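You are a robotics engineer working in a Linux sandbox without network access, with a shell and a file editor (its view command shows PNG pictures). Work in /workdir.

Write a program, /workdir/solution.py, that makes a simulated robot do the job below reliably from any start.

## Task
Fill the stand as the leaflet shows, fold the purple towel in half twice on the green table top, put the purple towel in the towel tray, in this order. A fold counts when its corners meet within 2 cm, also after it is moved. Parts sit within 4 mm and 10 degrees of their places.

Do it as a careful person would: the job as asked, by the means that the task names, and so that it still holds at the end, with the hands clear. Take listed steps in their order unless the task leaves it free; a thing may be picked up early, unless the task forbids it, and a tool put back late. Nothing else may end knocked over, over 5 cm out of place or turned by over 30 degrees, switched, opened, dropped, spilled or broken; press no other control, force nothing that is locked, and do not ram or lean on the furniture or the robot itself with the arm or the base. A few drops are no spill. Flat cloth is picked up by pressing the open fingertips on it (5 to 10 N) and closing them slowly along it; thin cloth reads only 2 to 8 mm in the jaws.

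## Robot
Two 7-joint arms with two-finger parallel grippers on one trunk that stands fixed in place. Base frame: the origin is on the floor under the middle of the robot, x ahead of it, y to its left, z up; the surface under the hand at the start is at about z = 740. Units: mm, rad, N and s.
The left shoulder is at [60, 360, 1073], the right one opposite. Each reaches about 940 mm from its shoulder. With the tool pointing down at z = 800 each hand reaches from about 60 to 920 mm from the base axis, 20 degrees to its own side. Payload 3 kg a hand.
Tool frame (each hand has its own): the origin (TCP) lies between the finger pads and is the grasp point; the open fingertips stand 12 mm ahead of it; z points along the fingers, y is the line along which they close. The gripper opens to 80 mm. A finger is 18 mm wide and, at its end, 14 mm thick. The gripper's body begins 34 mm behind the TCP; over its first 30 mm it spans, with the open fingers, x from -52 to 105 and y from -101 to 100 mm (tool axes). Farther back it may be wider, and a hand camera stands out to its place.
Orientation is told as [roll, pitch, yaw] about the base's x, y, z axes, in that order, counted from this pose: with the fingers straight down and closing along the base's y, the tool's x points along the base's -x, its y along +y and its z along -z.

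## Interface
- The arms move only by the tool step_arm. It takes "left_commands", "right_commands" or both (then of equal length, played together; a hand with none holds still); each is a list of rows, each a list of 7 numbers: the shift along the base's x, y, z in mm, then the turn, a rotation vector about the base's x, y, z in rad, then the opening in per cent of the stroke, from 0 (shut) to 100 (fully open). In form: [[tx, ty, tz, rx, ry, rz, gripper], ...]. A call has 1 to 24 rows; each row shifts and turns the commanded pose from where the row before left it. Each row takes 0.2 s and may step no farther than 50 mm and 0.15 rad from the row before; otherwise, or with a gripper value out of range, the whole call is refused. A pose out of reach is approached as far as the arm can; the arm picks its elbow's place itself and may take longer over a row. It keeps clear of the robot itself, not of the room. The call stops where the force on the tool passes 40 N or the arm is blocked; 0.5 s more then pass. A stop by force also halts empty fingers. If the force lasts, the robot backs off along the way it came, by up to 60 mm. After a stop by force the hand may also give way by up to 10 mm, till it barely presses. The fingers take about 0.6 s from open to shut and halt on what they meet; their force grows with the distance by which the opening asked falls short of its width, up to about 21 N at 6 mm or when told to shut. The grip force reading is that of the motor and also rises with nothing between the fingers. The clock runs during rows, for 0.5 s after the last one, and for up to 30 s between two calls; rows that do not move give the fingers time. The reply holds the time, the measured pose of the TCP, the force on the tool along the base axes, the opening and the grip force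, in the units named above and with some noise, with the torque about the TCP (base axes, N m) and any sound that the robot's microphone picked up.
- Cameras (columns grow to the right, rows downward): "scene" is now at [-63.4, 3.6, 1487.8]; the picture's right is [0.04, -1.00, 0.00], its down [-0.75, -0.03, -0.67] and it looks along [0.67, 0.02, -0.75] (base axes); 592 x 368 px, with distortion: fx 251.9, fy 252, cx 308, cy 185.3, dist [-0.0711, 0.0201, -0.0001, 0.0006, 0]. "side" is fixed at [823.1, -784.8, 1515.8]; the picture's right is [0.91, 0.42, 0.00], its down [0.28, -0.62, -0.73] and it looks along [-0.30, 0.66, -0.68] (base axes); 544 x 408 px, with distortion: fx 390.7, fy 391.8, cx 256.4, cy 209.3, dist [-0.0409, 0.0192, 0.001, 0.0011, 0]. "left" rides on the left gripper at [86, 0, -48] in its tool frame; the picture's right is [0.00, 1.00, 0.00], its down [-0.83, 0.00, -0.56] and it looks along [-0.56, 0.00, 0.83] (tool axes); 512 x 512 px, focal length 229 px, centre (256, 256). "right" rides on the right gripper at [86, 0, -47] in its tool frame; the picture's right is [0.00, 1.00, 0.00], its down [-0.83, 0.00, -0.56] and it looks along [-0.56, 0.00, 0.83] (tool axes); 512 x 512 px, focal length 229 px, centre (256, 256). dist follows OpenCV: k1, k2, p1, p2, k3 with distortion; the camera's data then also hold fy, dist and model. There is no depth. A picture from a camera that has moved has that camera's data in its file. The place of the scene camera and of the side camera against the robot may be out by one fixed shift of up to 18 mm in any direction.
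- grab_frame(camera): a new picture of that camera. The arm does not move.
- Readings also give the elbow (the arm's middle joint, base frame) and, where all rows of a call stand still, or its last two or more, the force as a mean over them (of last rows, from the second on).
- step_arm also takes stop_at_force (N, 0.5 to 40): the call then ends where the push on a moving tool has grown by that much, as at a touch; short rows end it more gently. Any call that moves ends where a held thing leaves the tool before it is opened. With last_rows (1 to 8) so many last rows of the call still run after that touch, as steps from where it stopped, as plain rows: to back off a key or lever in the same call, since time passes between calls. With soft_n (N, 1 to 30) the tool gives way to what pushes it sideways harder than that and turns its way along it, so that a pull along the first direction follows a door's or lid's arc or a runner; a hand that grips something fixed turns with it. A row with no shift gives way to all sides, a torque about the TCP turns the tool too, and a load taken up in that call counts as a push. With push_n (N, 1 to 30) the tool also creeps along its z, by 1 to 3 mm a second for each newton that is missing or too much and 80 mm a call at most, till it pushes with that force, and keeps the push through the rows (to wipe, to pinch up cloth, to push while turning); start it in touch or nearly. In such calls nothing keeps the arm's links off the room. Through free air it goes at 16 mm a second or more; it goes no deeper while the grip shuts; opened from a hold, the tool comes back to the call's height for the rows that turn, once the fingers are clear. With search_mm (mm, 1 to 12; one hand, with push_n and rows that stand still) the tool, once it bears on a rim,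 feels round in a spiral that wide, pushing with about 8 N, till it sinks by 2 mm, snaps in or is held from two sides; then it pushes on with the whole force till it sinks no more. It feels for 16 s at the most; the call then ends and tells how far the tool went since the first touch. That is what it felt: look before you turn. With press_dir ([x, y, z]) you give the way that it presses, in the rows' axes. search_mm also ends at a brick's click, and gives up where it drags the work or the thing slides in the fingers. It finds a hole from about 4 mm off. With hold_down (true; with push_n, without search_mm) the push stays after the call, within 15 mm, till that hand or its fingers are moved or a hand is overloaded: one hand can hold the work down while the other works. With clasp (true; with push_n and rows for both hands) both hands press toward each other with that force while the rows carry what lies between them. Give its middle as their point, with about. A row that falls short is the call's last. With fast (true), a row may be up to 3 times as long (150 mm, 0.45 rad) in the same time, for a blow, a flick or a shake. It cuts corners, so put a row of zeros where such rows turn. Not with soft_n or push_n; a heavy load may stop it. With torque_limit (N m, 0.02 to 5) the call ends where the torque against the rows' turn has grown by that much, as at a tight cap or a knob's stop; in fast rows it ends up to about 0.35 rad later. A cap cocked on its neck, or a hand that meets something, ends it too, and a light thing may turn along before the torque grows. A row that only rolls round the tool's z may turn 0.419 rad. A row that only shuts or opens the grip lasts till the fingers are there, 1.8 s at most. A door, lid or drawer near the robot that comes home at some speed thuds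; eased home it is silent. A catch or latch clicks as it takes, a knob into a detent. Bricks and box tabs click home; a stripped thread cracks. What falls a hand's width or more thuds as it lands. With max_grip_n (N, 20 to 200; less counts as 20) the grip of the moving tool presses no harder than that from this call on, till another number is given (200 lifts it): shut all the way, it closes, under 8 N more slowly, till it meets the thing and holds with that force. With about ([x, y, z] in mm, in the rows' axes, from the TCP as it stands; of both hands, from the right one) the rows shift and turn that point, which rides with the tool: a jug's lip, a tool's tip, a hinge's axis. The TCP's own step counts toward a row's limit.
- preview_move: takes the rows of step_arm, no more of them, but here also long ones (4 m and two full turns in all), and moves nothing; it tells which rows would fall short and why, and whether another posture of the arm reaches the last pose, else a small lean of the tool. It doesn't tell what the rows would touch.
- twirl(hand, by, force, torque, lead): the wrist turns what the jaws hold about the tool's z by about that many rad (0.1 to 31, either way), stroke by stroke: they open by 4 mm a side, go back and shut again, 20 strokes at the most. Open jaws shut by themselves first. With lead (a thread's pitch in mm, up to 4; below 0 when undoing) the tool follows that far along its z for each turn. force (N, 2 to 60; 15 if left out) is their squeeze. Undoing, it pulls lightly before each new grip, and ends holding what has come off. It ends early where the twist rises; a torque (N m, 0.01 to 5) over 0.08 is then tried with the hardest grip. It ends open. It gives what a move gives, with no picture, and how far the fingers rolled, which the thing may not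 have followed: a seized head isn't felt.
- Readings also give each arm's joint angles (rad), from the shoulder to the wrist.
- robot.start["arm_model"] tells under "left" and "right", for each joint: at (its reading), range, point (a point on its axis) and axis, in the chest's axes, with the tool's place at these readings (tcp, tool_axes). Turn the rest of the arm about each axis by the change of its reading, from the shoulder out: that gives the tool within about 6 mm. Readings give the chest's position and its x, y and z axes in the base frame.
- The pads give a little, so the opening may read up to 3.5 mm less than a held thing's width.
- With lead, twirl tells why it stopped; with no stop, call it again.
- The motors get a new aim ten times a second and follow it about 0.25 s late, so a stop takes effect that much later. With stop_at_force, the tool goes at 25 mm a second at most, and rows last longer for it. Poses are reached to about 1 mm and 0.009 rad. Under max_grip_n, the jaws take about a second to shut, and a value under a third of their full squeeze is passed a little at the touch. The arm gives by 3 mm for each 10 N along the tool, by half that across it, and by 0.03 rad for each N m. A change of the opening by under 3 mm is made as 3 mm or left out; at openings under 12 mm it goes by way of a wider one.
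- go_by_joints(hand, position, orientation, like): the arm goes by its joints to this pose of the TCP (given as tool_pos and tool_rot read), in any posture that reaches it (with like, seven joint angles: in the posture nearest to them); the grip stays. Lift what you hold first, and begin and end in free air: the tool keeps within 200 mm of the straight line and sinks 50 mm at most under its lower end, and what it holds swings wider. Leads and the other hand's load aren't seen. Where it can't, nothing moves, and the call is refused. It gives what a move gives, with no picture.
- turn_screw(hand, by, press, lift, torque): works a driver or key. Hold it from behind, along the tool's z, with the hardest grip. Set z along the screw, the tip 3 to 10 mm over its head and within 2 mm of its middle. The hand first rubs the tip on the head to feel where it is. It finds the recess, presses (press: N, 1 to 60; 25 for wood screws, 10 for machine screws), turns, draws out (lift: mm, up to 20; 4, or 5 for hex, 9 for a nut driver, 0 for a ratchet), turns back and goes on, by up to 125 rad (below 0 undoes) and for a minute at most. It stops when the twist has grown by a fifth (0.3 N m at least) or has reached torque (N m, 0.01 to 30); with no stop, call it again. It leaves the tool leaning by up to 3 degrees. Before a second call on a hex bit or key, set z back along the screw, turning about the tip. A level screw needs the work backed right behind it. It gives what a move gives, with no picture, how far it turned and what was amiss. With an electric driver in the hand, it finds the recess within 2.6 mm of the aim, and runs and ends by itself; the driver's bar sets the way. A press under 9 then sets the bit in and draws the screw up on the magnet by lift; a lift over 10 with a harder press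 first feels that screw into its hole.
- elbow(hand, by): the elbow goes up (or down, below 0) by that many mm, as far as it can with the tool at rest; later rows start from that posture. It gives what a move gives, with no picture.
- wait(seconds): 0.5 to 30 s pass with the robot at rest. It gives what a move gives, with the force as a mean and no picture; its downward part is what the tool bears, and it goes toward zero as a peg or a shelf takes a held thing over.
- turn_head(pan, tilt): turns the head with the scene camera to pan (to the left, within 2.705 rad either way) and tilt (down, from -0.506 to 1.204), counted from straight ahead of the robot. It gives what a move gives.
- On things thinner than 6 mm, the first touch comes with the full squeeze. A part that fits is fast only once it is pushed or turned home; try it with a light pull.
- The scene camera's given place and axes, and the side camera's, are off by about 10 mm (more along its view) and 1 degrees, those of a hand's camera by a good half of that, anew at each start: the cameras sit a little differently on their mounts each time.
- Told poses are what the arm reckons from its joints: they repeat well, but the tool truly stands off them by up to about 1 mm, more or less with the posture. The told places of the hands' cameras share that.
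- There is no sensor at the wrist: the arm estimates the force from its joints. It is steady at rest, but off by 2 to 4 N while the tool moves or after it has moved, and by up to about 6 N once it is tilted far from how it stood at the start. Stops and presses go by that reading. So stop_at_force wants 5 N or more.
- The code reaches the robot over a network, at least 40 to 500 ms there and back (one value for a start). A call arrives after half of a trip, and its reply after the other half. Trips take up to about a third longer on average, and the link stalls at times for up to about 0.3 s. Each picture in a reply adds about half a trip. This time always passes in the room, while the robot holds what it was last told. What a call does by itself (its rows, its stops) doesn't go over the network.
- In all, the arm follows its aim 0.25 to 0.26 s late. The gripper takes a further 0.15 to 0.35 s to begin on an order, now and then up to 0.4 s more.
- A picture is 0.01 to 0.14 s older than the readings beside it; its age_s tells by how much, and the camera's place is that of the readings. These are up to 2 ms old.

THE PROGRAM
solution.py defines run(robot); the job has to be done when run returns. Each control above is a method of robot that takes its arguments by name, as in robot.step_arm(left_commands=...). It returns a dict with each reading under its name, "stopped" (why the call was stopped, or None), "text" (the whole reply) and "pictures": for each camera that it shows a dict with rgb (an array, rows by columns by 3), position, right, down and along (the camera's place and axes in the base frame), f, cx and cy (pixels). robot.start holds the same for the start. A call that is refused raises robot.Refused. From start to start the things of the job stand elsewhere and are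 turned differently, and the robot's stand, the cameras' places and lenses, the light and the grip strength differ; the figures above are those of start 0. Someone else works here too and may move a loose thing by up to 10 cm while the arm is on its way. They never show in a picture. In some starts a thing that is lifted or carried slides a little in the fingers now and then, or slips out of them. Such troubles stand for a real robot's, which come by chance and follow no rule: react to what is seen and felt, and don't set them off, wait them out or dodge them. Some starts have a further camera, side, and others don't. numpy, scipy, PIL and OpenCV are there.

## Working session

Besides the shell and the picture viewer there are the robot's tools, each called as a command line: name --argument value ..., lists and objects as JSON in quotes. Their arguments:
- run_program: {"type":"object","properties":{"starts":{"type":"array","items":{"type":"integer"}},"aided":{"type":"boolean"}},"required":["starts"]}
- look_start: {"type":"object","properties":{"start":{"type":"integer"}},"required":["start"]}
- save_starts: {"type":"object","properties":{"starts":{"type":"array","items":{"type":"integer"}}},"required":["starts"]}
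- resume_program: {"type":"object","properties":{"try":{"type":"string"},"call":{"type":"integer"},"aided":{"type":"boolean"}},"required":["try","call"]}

Start 0 reads:
t: 0.0
left_tool_pos: [546.8, 274.3, 1079.0]
left_tool_rot: [0.0, 0.0, 0.0]
left_contact_force: [0.0, 0.0, 0.0]
left_wrist_torque: [0.0, 0.0, 0.0]
left_finger_gap: 80.0
left_grasp_force: 0.0
left_joint angles: [0.112, -0.164, 0.061, 2.236, 0.01, 1.072, 0.166]
left_elbow: [88.8, 352.0, 1398.0]
right_tool_pos: [481.3, -205.2, 1060.3]
right_tool_rot: [-0.002, 0.004, 0.002]
right_contact_force: [0.0, 0.0, 0.0]
right_wrist_torque: [0.0, 0.0, 0.0]
right_finger_gap: 80.0
right_grasp_force: 0.1
right_joint angles: [0.185, -0.284, 0.159, 2.405, 0.052, 1.021, 0.309]
right_elbow: [47.0, -349.0, 1398.8]
chest position: [0.2, 0.1, 1072.9]
chest axes: [[1.0, 0.0, 0.0], [0.0, 1.0, 0.0], [0.0, 0.0, 1.0]]
head pan, tilt: [0.035, 0.843]
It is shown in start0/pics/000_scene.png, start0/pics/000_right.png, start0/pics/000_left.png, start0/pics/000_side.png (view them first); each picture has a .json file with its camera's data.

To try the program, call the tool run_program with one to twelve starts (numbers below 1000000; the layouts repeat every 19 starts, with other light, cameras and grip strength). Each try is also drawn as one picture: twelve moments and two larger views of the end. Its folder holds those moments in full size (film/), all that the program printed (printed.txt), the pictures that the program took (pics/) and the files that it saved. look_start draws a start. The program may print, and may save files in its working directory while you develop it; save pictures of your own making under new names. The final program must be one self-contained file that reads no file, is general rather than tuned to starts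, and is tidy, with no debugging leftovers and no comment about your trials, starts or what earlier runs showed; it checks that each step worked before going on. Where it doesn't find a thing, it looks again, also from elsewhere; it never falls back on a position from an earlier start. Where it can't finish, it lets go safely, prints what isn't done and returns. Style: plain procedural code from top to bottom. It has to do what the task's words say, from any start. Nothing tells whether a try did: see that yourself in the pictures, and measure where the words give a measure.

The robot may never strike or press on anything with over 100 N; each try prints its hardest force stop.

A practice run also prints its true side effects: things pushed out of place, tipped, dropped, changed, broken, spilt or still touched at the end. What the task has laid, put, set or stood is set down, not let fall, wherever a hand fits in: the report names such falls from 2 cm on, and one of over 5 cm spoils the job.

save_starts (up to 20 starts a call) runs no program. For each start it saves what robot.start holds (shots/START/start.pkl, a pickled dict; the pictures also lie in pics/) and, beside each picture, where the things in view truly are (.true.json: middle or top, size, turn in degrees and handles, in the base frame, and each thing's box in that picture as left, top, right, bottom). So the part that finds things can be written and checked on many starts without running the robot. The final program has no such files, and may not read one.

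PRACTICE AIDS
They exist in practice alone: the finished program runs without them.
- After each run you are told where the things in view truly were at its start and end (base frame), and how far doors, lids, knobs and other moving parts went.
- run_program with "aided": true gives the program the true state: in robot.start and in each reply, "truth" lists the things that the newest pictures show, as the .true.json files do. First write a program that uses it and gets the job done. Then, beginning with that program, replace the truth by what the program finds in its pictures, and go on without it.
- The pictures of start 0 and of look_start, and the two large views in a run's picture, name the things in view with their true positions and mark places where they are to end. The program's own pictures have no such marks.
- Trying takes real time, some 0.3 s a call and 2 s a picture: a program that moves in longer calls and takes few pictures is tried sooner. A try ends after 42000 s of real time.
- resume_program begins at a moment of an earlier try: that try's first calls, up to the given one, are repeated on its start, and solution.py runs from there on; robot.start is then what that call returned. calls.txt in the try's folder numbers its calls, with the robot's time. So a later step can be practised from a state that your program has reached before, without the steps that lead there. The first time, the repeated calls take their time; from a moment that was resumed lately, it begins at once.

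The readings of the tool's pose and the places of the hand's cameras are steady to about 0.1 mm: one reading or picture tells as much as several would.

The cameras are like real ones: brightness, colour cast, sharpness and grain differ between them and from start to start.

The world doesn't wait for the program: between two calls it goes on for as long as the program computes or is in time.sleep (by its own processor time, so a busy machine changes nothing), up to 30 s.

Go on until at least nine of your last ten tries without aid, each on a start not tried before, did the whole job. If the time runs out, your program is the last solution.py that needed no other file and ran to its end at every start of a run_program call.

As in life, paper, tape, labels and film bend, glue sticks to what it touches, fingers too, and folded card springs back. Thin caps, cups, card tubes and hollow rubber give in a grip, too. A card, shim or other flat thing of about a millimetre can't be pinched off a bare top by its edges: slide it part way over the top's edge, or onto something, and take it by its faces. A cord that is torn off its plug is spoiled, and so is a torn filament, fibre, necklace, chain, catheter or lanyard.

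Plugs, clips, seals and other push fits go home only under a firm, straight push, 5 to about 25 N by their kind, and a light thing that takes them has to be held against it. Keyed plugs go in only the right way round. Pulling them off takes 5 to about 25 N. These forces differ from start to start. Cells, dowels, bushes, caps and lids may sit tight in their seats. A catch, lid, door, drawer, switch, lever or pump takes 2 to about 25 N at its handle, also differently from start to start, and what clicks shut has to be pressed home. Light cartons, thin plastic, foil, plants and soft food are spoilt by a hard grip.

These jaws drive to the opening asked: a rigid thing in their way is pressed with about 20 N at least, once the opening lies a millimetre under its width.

```bash
cd /workdir; ls -laR . | head -50; cat start0/pics/*.json; nproc; free -g; python3 -c "import cv2, scipy, numpy; print(cv2.__version__, scipy.__version__, numpy.__version__)"
```

```text
.:
total 16
drwxr-xr-x  4 agent agent 4096 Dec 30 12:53 .
drwxr-xr-x 22 root  root  4096 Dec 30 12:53 ..
drwxr-xr-x  2 agent agent 4096 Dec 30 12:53 pics
drwxr-xr-x  3 agent agent 4096 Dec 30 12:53 start0

./pics:
total 8
drwxr-xr-x 2 agent agent 4096 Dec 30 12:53 .
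drwxr-xr-x 4 agent agent 4096 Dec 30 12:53 ..

./start0:
total 12
drwxr-xr-x 3 agent agent 4096 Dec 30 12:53 .
drwxr-xr-x 4 agent agent 4096 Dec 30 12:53 ..
drwxr-xr-x 2 agent agent 4096 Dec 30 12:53 pics

./start0/pics:
total 1324
drwxr-xr-x 2 agent agent   4096 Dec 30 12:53 .
drwxr-xr-x 3 agent agent   4096 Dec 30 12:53 ..
-rw-r--r-- 1 agent agent    194 Jan  1  1970 000_left.json
-rw-r--r-- 1 agent agent 377181 Jan  1  1970 000_left.png
-rw-r--r-- 1 agent agent    196 Jan  1  1970 000_right.json
-rw-r--r-- 1 agent agent 278403 Jan  1  1970 000_right.png
-rw-r--r-- 1 agent agent    273 Jan  1  1970 000_scene.json
-rw-r--r-- 1 agent agent 308841 Jan  1  1970 000_scene.png
-rw-r--r-- 1 agent agent    273 Jan  1  1970 000_side.json
-rw-r--r-- 1 agent agent 358475 Jan  1  1970 000_side.png
{"position": [461.4, 273.9, 1126.8], "right": [-0.0002, 1.0, 0.0005], "down": [0.8273, -0.0001, 0.5618], "along": [0.5618, 0.0005, -0.8273], "f": 228.9, "cx": 256.0, "cy": 256.0, "age_s": 0.052}{"position": [395.4, -205.6, 1108.3], "right": [-0.0018, 1.0, -0.0013], "down": [0.8282, 0.0023, 0.5604], "along": [0.5604, -0.0001, -0.8282], "f": 228.9, "cx": 256.0, "cy": 256.0, "age_s": 0.034}{"position": [-63.4, 3.6, 1487.8], "right": [0.0355, -0.9994, 0.0], "down": [-0.7458, -0.0265, -0.6656], "along": [0.6652, 0.0236, -0.7463], "f": 251.9, "cx": 308.0, "cy": 185.3, "fy": 252.0, "dist": [-0.0711, 0.0201, -0.0001, 0.0006, 0], "model": "radial", "age_s": 0.023}{"position": [823.1, -784.8, 1515.8], "right": [0.9094, 0.4159, 0.0], "down": [0.2841, -0.6211, -0.7305], "along": [-0.3038, 0.6643, -0.6829], "f": 390.7, "cx": 256.4, "cy": 209.3, "fy": 391.8, "dist": [-0.0409, 0.0192, 0.001, 0.0011, 0], "model": "radial", "age_s": 0.036}2
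               total        used        free      shared  buff/cache   available
Mem:               3           0           3           0           0           3
Swap:              0           0           0
4.12.0 1.16.1 2.3.5
```

View /workdir/start0/pics/000_scene.png

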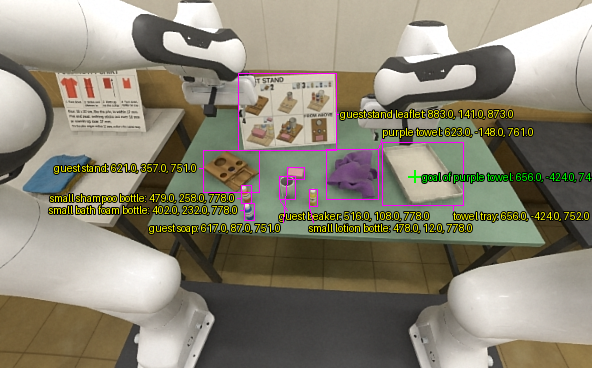

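View /workdir/start0/pics/000_right.png

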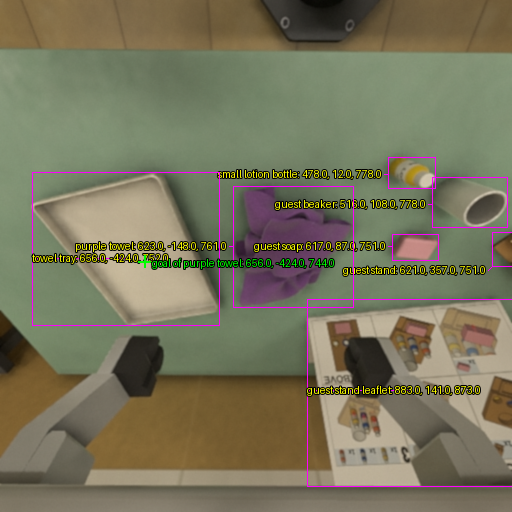

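View /workdir/start0/pics/000_left.png

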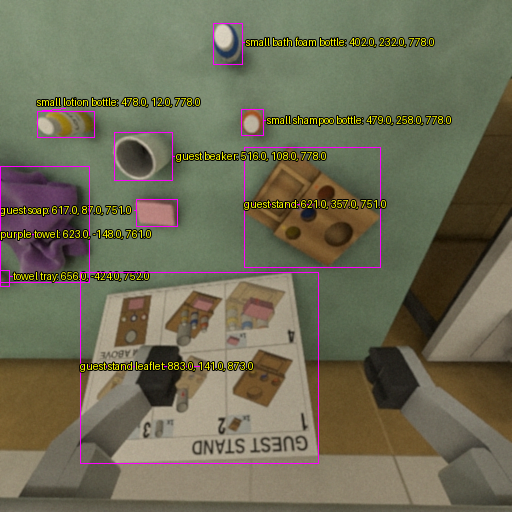

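View /workdir/start0/pics/000_side.png

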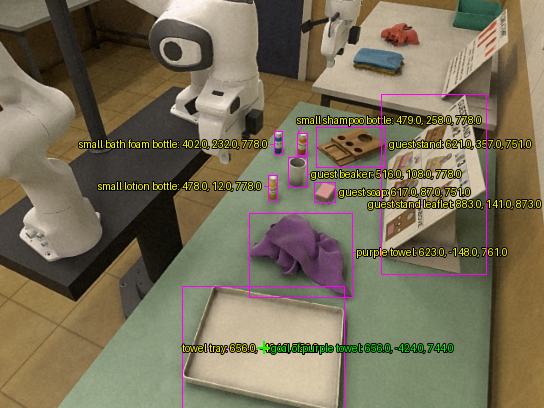

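save_starts --starts '[0,1,2,3,4,5,6,7,8,9,10,11,12,13,14,15,16,17,18]'

```text
shots/0: start.pkl, pics/000_scene.true.json, pics/000_right.true.json, pics/000_left.true.json, pics/000_side.true.json
shots/1: start.pkl, pics/000_scene.true.json, pics/000_right.true.json, pics/000_left.true.json, pics/000_side.true.json
shots/2: start.pkl, pics/000_scene.true.json, pics/000_right.true.json, pics/000_left.true.json, pics/000_side.true.json
shots/3: start.pkl, pics/000_scene.true.json, pics/000_right.true.json, pics/000_left.true.json, pics/000_side.true.json
shots/4: start.pkl, pics/000_scene.true.json, pics/000_right.true.json, pics/000_left.true.json, pics/000_side.true.json
shots/5: start.pkl, pics/000_scene.true.json, pics/000_right.true.json, pics/000_left.true.json, pics/000_side.true.json
shots/6: start.pkl, pics/000_scene.true.json, pics/000_right.true.json, pics/000_left.true.json, pics/000_side.true.json
shots/7: start.pkl, pics/000_scene.true.json, pics/000_right.true.json, pics/000_left.true.json, pics/000_side.true.json
shots/8: start.pkl, pics/000_scene.true.json, pics/000_right.true.json, pics/000_left.true.json, pics/000_side.true.json
shots/9: start.pkl, pics/000_scene.true.json, pics/000_right.true.json, pics/000_left.true.json, pics/000_side.true.json
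shots/10: start.pkl, pics/000_scene.true.json, pics/000_right.true.json, pics/000_left.true.json, pics/000_side.true.json
shots/11: start.pkl, pics/000_scene.true.json, pics/000_right.true.json, pics/000_left.true.json, pics/000_side.true.json
shots/12: start.pkl, pics/000_scene.true.json, pics/000_right.true.json, pics/000_left.true.json, pics/000_side.true.json
shots/13: start.pkl, pics/000_scene.true.json, pics/000_right.true.json, pics/000_left.true.json, pics/000_side.true.json
shots/14: start.pkl, pics/000_scene.true.json, pics/000_right.true.json, pics/000_left.true.json, pics/000_side.true.json
shots/15: start.pkl, pics/000_scene.true.json, pics/000_right.true.json, pics/000_left.true.json, pics/000_side.true.json
shots/16: start.pkl, pics/000_scene.true.json, pics/000_right.true.json, pics/000_left.true.json, pics/000_side.true.json
shots/17: start.pkl, pics/000_scene.true.json, pics/000_right.true.json, pics/000_left.true.json, pics/000_side.true.json
shots/18: start.pkl, pics/000_scene.true.json, pics/000_right.true.json, pics/000_left.true.json, pics/000_side.true.json
```

```bash
cd /workdir; ls -R shots | head -40
```

```text
shots:
0
1
10
11
12
13
14
15
16
17
18
2
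3
4
5
6
7
8
9

shots/0:
pics
start.pkl

shots/0/pics:
000_left.json
000_left.png
000_left.true.json
000_right.json
000_right.png
000_right.true.json
000_scene.json
000_scene.png
000_scene.true.json
000_side.json
000_side.png
000_side.true.json

shots/1:
```

```bash
cd /workdir; cat shots/0/pics/000_scene.true.json; echo; python3 -c "
import pickle
s=pickle.load(open('shots/0/start.pkl','rb'))
for k,v in s.items():
    if k=='pictures':
        for c,p in v.items(): print(c,{a:(b if a!='rgb' else b.shape) for a,b in p.items()})
    else: print(k,repr(v))
"
```

```text
{"time_s": 0.0, "things": [{"name": "guest stand", "centre": [621.0, 357.0, 751.0], "size": [128.0, 195.0, 22.0], "yaw": -34.0, "tilt": 0, "foot_top_z": [740.0, 762.0], "box": [203, 150, 259, 192]}, {"name": "guest beaker", "centre": [516.0, 108.0, 778.0], "size": [52.0, 51.0, 75.0], "yaw": -171.0, "tilt": 0, "foot_top_z": [740.0, 815.0], "box": [279, 176, 295, 199]}, {"name": "small shampoo bottle", "centre": [479.0, 258.0, 778.0], "size": [27.0, 27.0, 76.0], "yaw": 31.0, "tilt": 0, "foot_top_z": [740.0, 816.0], "box": [241, 185, 251, 203]}, {"name": "small bath foam bottle", "centre": [402.0, 232.0, 778.0], "size": [27.0, 27.0, 76.0], "yaw": 41.0, "tilt": 0, "foot_top_z": [740.0, 816.0], "box": [244, 203, 254, 220]}, {"name": "small lotion bottle", "centre": [478.0, 12.0, 778.0], "size": [27.0, 27.0, 76.0], "yaw": -44.0, "tilt": 0, "foot_top_z": [740.0, 816.0], "box": [309, 189, 317, 206]}, {"name": "guest soap", "centre": [617.0, 87.0, 751.0], "size": [64.0, 42.0, 22.0], "yaw": 84.0, "tilt": 0, "foot_top_z": [740.0, 762.0], "box": [287, 167, 304, 179]}, {"name": "purple towel", "centre": [623.0, -148.0, 761.0], "corners": [[571.0, -39.0, 752.0], [518.0, -223.0, 743.0], [782.0, -231.0, 743.0], [706.0, -79.0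, 743.0]], "top_z": 800.0, "own_corners": [[509.0, -176.0, 743.0], [607.0, -242.0, 752.0], [782.0, -231.0, 743.0], [541.0, -181.0, 800.0]], "lies_open": 0.27, "box": [326, 149, 378, 199]}, {"name": "green table top", "top": [715.0, -100.0, 740.0], "size": [1380.0, 720.0], "yaw": -90.0}, {"name": "towel tray", "top": [656.0, -424.0, 744.0], "size": [214.0, 294.0], "yaw": -77.0}, {"name": "towel tray", "centre": [656.0, -424.0, 752.0], "size": [220.0, 300.0, 25.0], "yaw": -77.0, "tilt": 0, "foot_top_z": [740.0, 765.0], "box": [382, 142, 463, 205]}, {"name": "guest stand leaflet", "centre": [883.0, 141.0, 873.0], "size": [420.0, 193.0, 265.0], "yaw": -81.0, "tilt": 0, "foot_top_z": [740.0, 1005.0], "box": [238, 73, 336, 150]}]}
stopped None
text 't: 0.0\nleft_tool_pos: [546.8, 274.3, 1079.0]\nleft_tool_rot: [0.0, 0.0, 0.0]\nleft_contact_force: [0.0, 0.0, 0.0]\nleft_wrist_torque: [0.0, 0.0, 0.0]\nleft_finger_gap: 80.0\nleft_grasp_force: 0.0\nleft_joint angles: [0.112, -0.164, 0.061, 2.236, 0.01, 1.072, 0.166]\nleft_elbow: [88.8, 352.0, 1398.0]\nright_tool_pos: [481.3, -205.2, 1060.3]\nright_tool_rot: [-0.002, 0.004, 0.002]\nright_contact_force: [0.0, 0.0, 0.0]\nright_wrist_torque: [0.0, 0.0, 0.0]\nright_finger_gap: 80.0\nright_grasp_force: 0.1\nright_joint angles: [0.185, -0.284, 0.159, 2.405, 0.052, 1.021, 0.309]\nright_elbow: [47.0, -349.0, 1398.8]\nchest position: [0.2, 0.1, 1072.9]\nchest axes: [[1.0, 0.0, 0.0], [0.0, 1.0, 0.0], [0.0, 0.0, 1.0]]\nhead pan, tilt: [0.035, 0.843]'
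t 0.0
left_tool_pos [546.8, 274.3, 1079.0]
left_tool_rot [0.0, 0.0, 0.0]
left_contact_force [0.0, 0.0, 0.0]
left_wrist_torque [0.0, 0.0, 0.0]
left_finger_gap 80.0
left_grasp_force 0.0
left_joint angles [0.112, -0.164, 0.061, 2.236, 0.01, 1.072, 0.166]
left_elbow [88.8, 352.0, 1398.0]
right_tool_pos [481.3, -205.2, 1060.3]
right_tool_rot [-0.002, 0.004, 0.002]
right_contact_force [0.0, 0.0, 0.0]
right_wrist_torque [0.0, 0.0, 0.0]
right_finger_gap 80.0
right_grasp_force 0.1
right_joint angles [0.185, -0.284, 0.159, 2.405, 0.052, 1.021, 0.309]
right_elbow [47.0, -349.0, 1398.8]
chest position [0.2, 0.1, 1072.9]
chest axes [[1.0, 0.0, 0.0], [0.0, 1.0, 0.0], [0.0, 0.0, 1.0]]
head pan, tilt [0.035, 0.843]
scene {'position': array([ -63.4,    3.6, 1487.8]), 'right': array([ 0.0355, -0.9994,  0.    ]), 'down': array([-0.7458, -0.0265, -0.6656]), 'along': array([ 0.6652,  0.0236, -0.7463]), 'f': 251.9, 'cx': 308.0, 'cy': 185.3, 'fy': 252.0, 'dist': array([-0.0711,  0.0201, -0.0001,  0.0006,  0.    ]), 'model': 'radial', 'age_s': 0.023, 'rgb': (368, 592, 3)}
right {'position': array([ 395.4, -205.6, 1108.3]), 'right': array([-0.0018,  1.    , -0.0013]), 'down': array([0.8282, 0.0023, 0.5604]), 'along': array([ 5.604e-01, -1.000e-04, -8.282e-01]), 'f': 228.9, 'cx': 256.0, 'cy': 256.0, 'age_s': 0.034, 'rgb': (512, 512, 3)}
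left {'position': array([ 461.4,  273.9, 1126.8]), 'right': array([-2.e-04,  1.e+00,  5.e-04]), 'down': array([ 8.273e-01, -1.000e-04,  5.618e-01]), 'along': array([ 5.618e-01,  5.000e-04, -8.273e-01]), 'f': 228.9, 'cx': 256.0, 'cy': 256.0, 'age_s': 0.052, 'rgb': (512, 512, 3)}
side {'position': array([ 823.1, -784.8, 1515.8]), 'right': array([0.9094, 0.4159, 0.    ]), 'down': array([ 0.2841, -0.6211, -0.7305]), 'along': array([-0.3038,  0.6643, -0.6829]), 'f': 390.7, 'cx': 256.4, 'cy': 209.3, 'fy': 391.8, 'dist': array([-0.0409,  0.0192,  0.001 ,  0.0011,  0.    ]), 'model': 'radial', 'age_s': 0.036, 'rgb': (408, 544, 3)}
arm_model {'left': {'at': [0.11153, -0.16389, 0.06109, 2.23524, 0.011, 1.07076, 0.1665], 'range': [[-2.86234, 2.86234], [-1.72788, 1.72788], [-2.86234, 2.86234], [0.10472, 3.03687], [-2.86234, 2.86234], [-0.57596, 3.12414], [-3.64774, 2.07694]], 'point': [[60.0, 360.0, 0.0], [60.0, 360.0, 0.0], [8.8, 365.7, 311.8], [88.9, 351.7, 325.2], [460.0, 288.4, 213.2], [460.0, 288.4, 213.2], [546.7, 273.9, 106.1]], 'axis': [[0.0, 0.0, -1.0], [0.1112, 0.9938, 0.0], [0.1622, -0.0182, -0.9866], [0.1709, 0.9852, 0.01], [-0.8651, 0.1452, 0.4802], [0.1657, 0.9862, 0.0004], [0.0008, -0.0005, 1.0]], 'slides': [False, False, False, False, False, False, False], 'tcp': [546.7, 274.0, 6.1], 'tool_axes': [[-1.0, 0.0, 0.0008], [0.0, 1.0, 0.0005], [-0.0008, 0.0005, -1.0]]}, 'right': {'at': [0.18483, -0.28484, 0.15917, 2.40576, 0.05166, 1.02084, 0.30875], 'range': [[-2.86234, 2.86234], [-1.72788, 1.72788], [-2.86234, 2.86234], [0.10472, 3.03687], [-2.86234, 2.86234], [-0.57596, 3.12414], [-3.64774, 2.07694]], 'point': [[60.0, -360.0, 0.0], [60.0, -360.0, 0.0], [-27.3, -376.3, 303.3], [47.1, -349.1, 326.2], [398.2, -232.0, 194.6], [398.2, -232.0, 194.6], [481.7, -205.3, 87.4]],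 'axis': [[0.0, 0.0, 1.0], [-0.1838, 0.983, 0.0], [-0.2762, -0.0517, 0.9597], [-0.331, 0.9426, -0.0445], [0.8104, 0.2598, -0.5252], [-0.3056, 0.9522, -0.0006], [-0.0026, -0.0014, -1.0]], 'slides': [False, False, False, False, False, False, False], 'tcp': [481.5, -205.4, -12.6], 'tool_axes': [[-1.0, -0.0018, 0.0026], [-0.0018, 1.0, -0.0014], [-0.0026, -0.0014, -1.0]]}}
```

```bash
cd /workdir; mkdir -p v; python3 -c "
import pickle,cv2,numpy as np
for part in range(2):
  ims=[]
  for i in range(part*10,min(19,part*10+10)):
    s=pickle.load(open(f'shots/{i}/start.pkl','rb'))
    im=s['pictures']['scene']['rgb'][:,:,::-1].copy()
    print(i,im.shape,{k:v['rgb'].shape for k,v in s['pictures'].items()}, s['pictures']['scene']['position'], s['pictures']['scene']['f'])
    im=cv2.resize(im,(592,368))
    cv2.putText(im,str(i),(5,25),0,1,(0,0,255),2)
    ims.append(im)
  while len(ims)<12: ims.append(ims[0]*0)
  cv2.imwrite(f'v/all{part}.png',np.vstack([np.hstack(ims[r*3:r*3+3]) for r in range(4)]))
"
```

```text
0 (368, 592, 3) {'scene': (368, 592, 3), 'right': (512, 512, 3), 'left': (512, 512, 3), 'side': (408, 544, 3)} [ -63.4    3.6 1487.8] 251.9
1 (368, 592, 3) {'scene': (368, 592, 3), 'right': (512, 512, 3), 'left': (512, 512, 3), 'side': (408, 544, 3)} [-7.3000e+01 -1.4000e+00  1.4765e+03] 300.7
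2 (368, 592, 3) {'scene': (368, 592, 3), 'right': (512, 512, 3), 'left': (512, 512, 3), 'side': (408, 544, 3)} [ -63.2   -5.9 1488.2] 286.0
3 (368, 592, 3) {'scene': (368, 592, 3), 'right': (512, 512, 3), 'left': (512, 512, 3), 'side': (408, 544, 3)} [-6.7400e+01  7.0000e-01  1.4828e+03] 306.5
4 (368, 592, 3) {'scene': (368, 592, 3), 'right': (512, 512, 3), 'left': (512, 512, 3), 'side': (408, 544, 3)} [ -69.5   -3.6 1480.3] 330.5
5 (368, 592, 3) {'scene': (368, 592, 3), 'right': (512, 512, 3), 'left': (512, 512, 3), 'side': (408, 544, 3)} [ -61.3    5.8 1491. ] 281.1
6 (368, 592, 3) {'scene': (368, 592, 3), 'right': (512, 512, 3), 'left': (512, 512, 3), 'side': (408, 544, 3)} [ -63.9    5.7 1487.2] 249.5
7 (368, 592, 3) {'scene': (368, 592, 3), 'right': (512, 512, 3), 'left': (512, 512, 3), 'side': (408, 544, 3)} [ -71.5  -10.2 1478.7] 326.1
8 (368, 592, 3) {'scene': (368, 592, 3), 'right': (512, 512, 3), 'left': (512, 512, 3), 'side': (408, 544, 3)} [ -65.     7.8 1486. ] 264.7
9 (368, 592, 3) {'scene': (368, 592, 3), 'right': (512, 512, 3), 'left': (512, 512, 3), 'side': (408, 544, 3)} [ -67.4   -6.5 1483. ] 296.9
10 (368, 592, 3) {'scene': (368, 592, 3), 'right': (512, 512, 3), 'left': (512, 512, 3), 'side': (408, 544, 3)} [-7.4100e+01 -2.0000e-01  1.4754e+03] 248.8
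11 (368, 592, 3) {'scene': (368, 592, 3), 'right': (512, 512, 3), 'left': (512, 512, 3), 'side': (408, 544, 3)} [-7.2900e+01 -7.0000e-01  1.4766e+03] 252.0
12 (368, 592, 3) {'scene': (368, 592, 3), 'right': (512, 512, 3), 'left': (512, 512, 3), 'side': (408, 544, 3)} [ -65.6   -1.6 1484.9] 333.6
13 (368, 592, 3) {'scene': (368, 592, 3), 'right': (512, 512, 3), 'left': (512, 512, 3), 'side': (408, 544, 3)} [ -71.2   -4.9 1478.4] 320.8
14 (368, 592, 3) {'scene': (368, 592, 3), 'right': (512, 512, 3), 'left': (512, 512, 3), 'side': (408, 544, 3)} [-6.6000e+01 -1.4000e+00  1.4844e+03] 281.9
15 (368, 592, 3) {'scene': (368, 592, 3), 'right': (512, 512, 3), 'left': (512, 512, 3), 'side': (408, 544, 3)} [ -66.4    8.  1484.3] 293.5
16 (368, 592, 3) {'scene': (368, 592, 3), 'right': (512, 512, 3), 'left': (512, 512, 3), 'side': (408, 544, 3)} [ -70.1   -5.9 1479.8] 257.1
17 (368, 592, 3) {'scene': (368, 592, 3), 'right': (512, 512, 3), 'left': (512, 512, 3), 'side': (408, 544, 3)} [ -66.6    6.5 1484. ] 336.2
18 (368, 592, 3) {'scene': (368, 592, 3), 'right': (512, 512, 3), 'left': (512, 512, 3), 'side': (408, 544, 3)} [-6.5700e+01  3.0000e-01  1.4847e+03] 330.7
```

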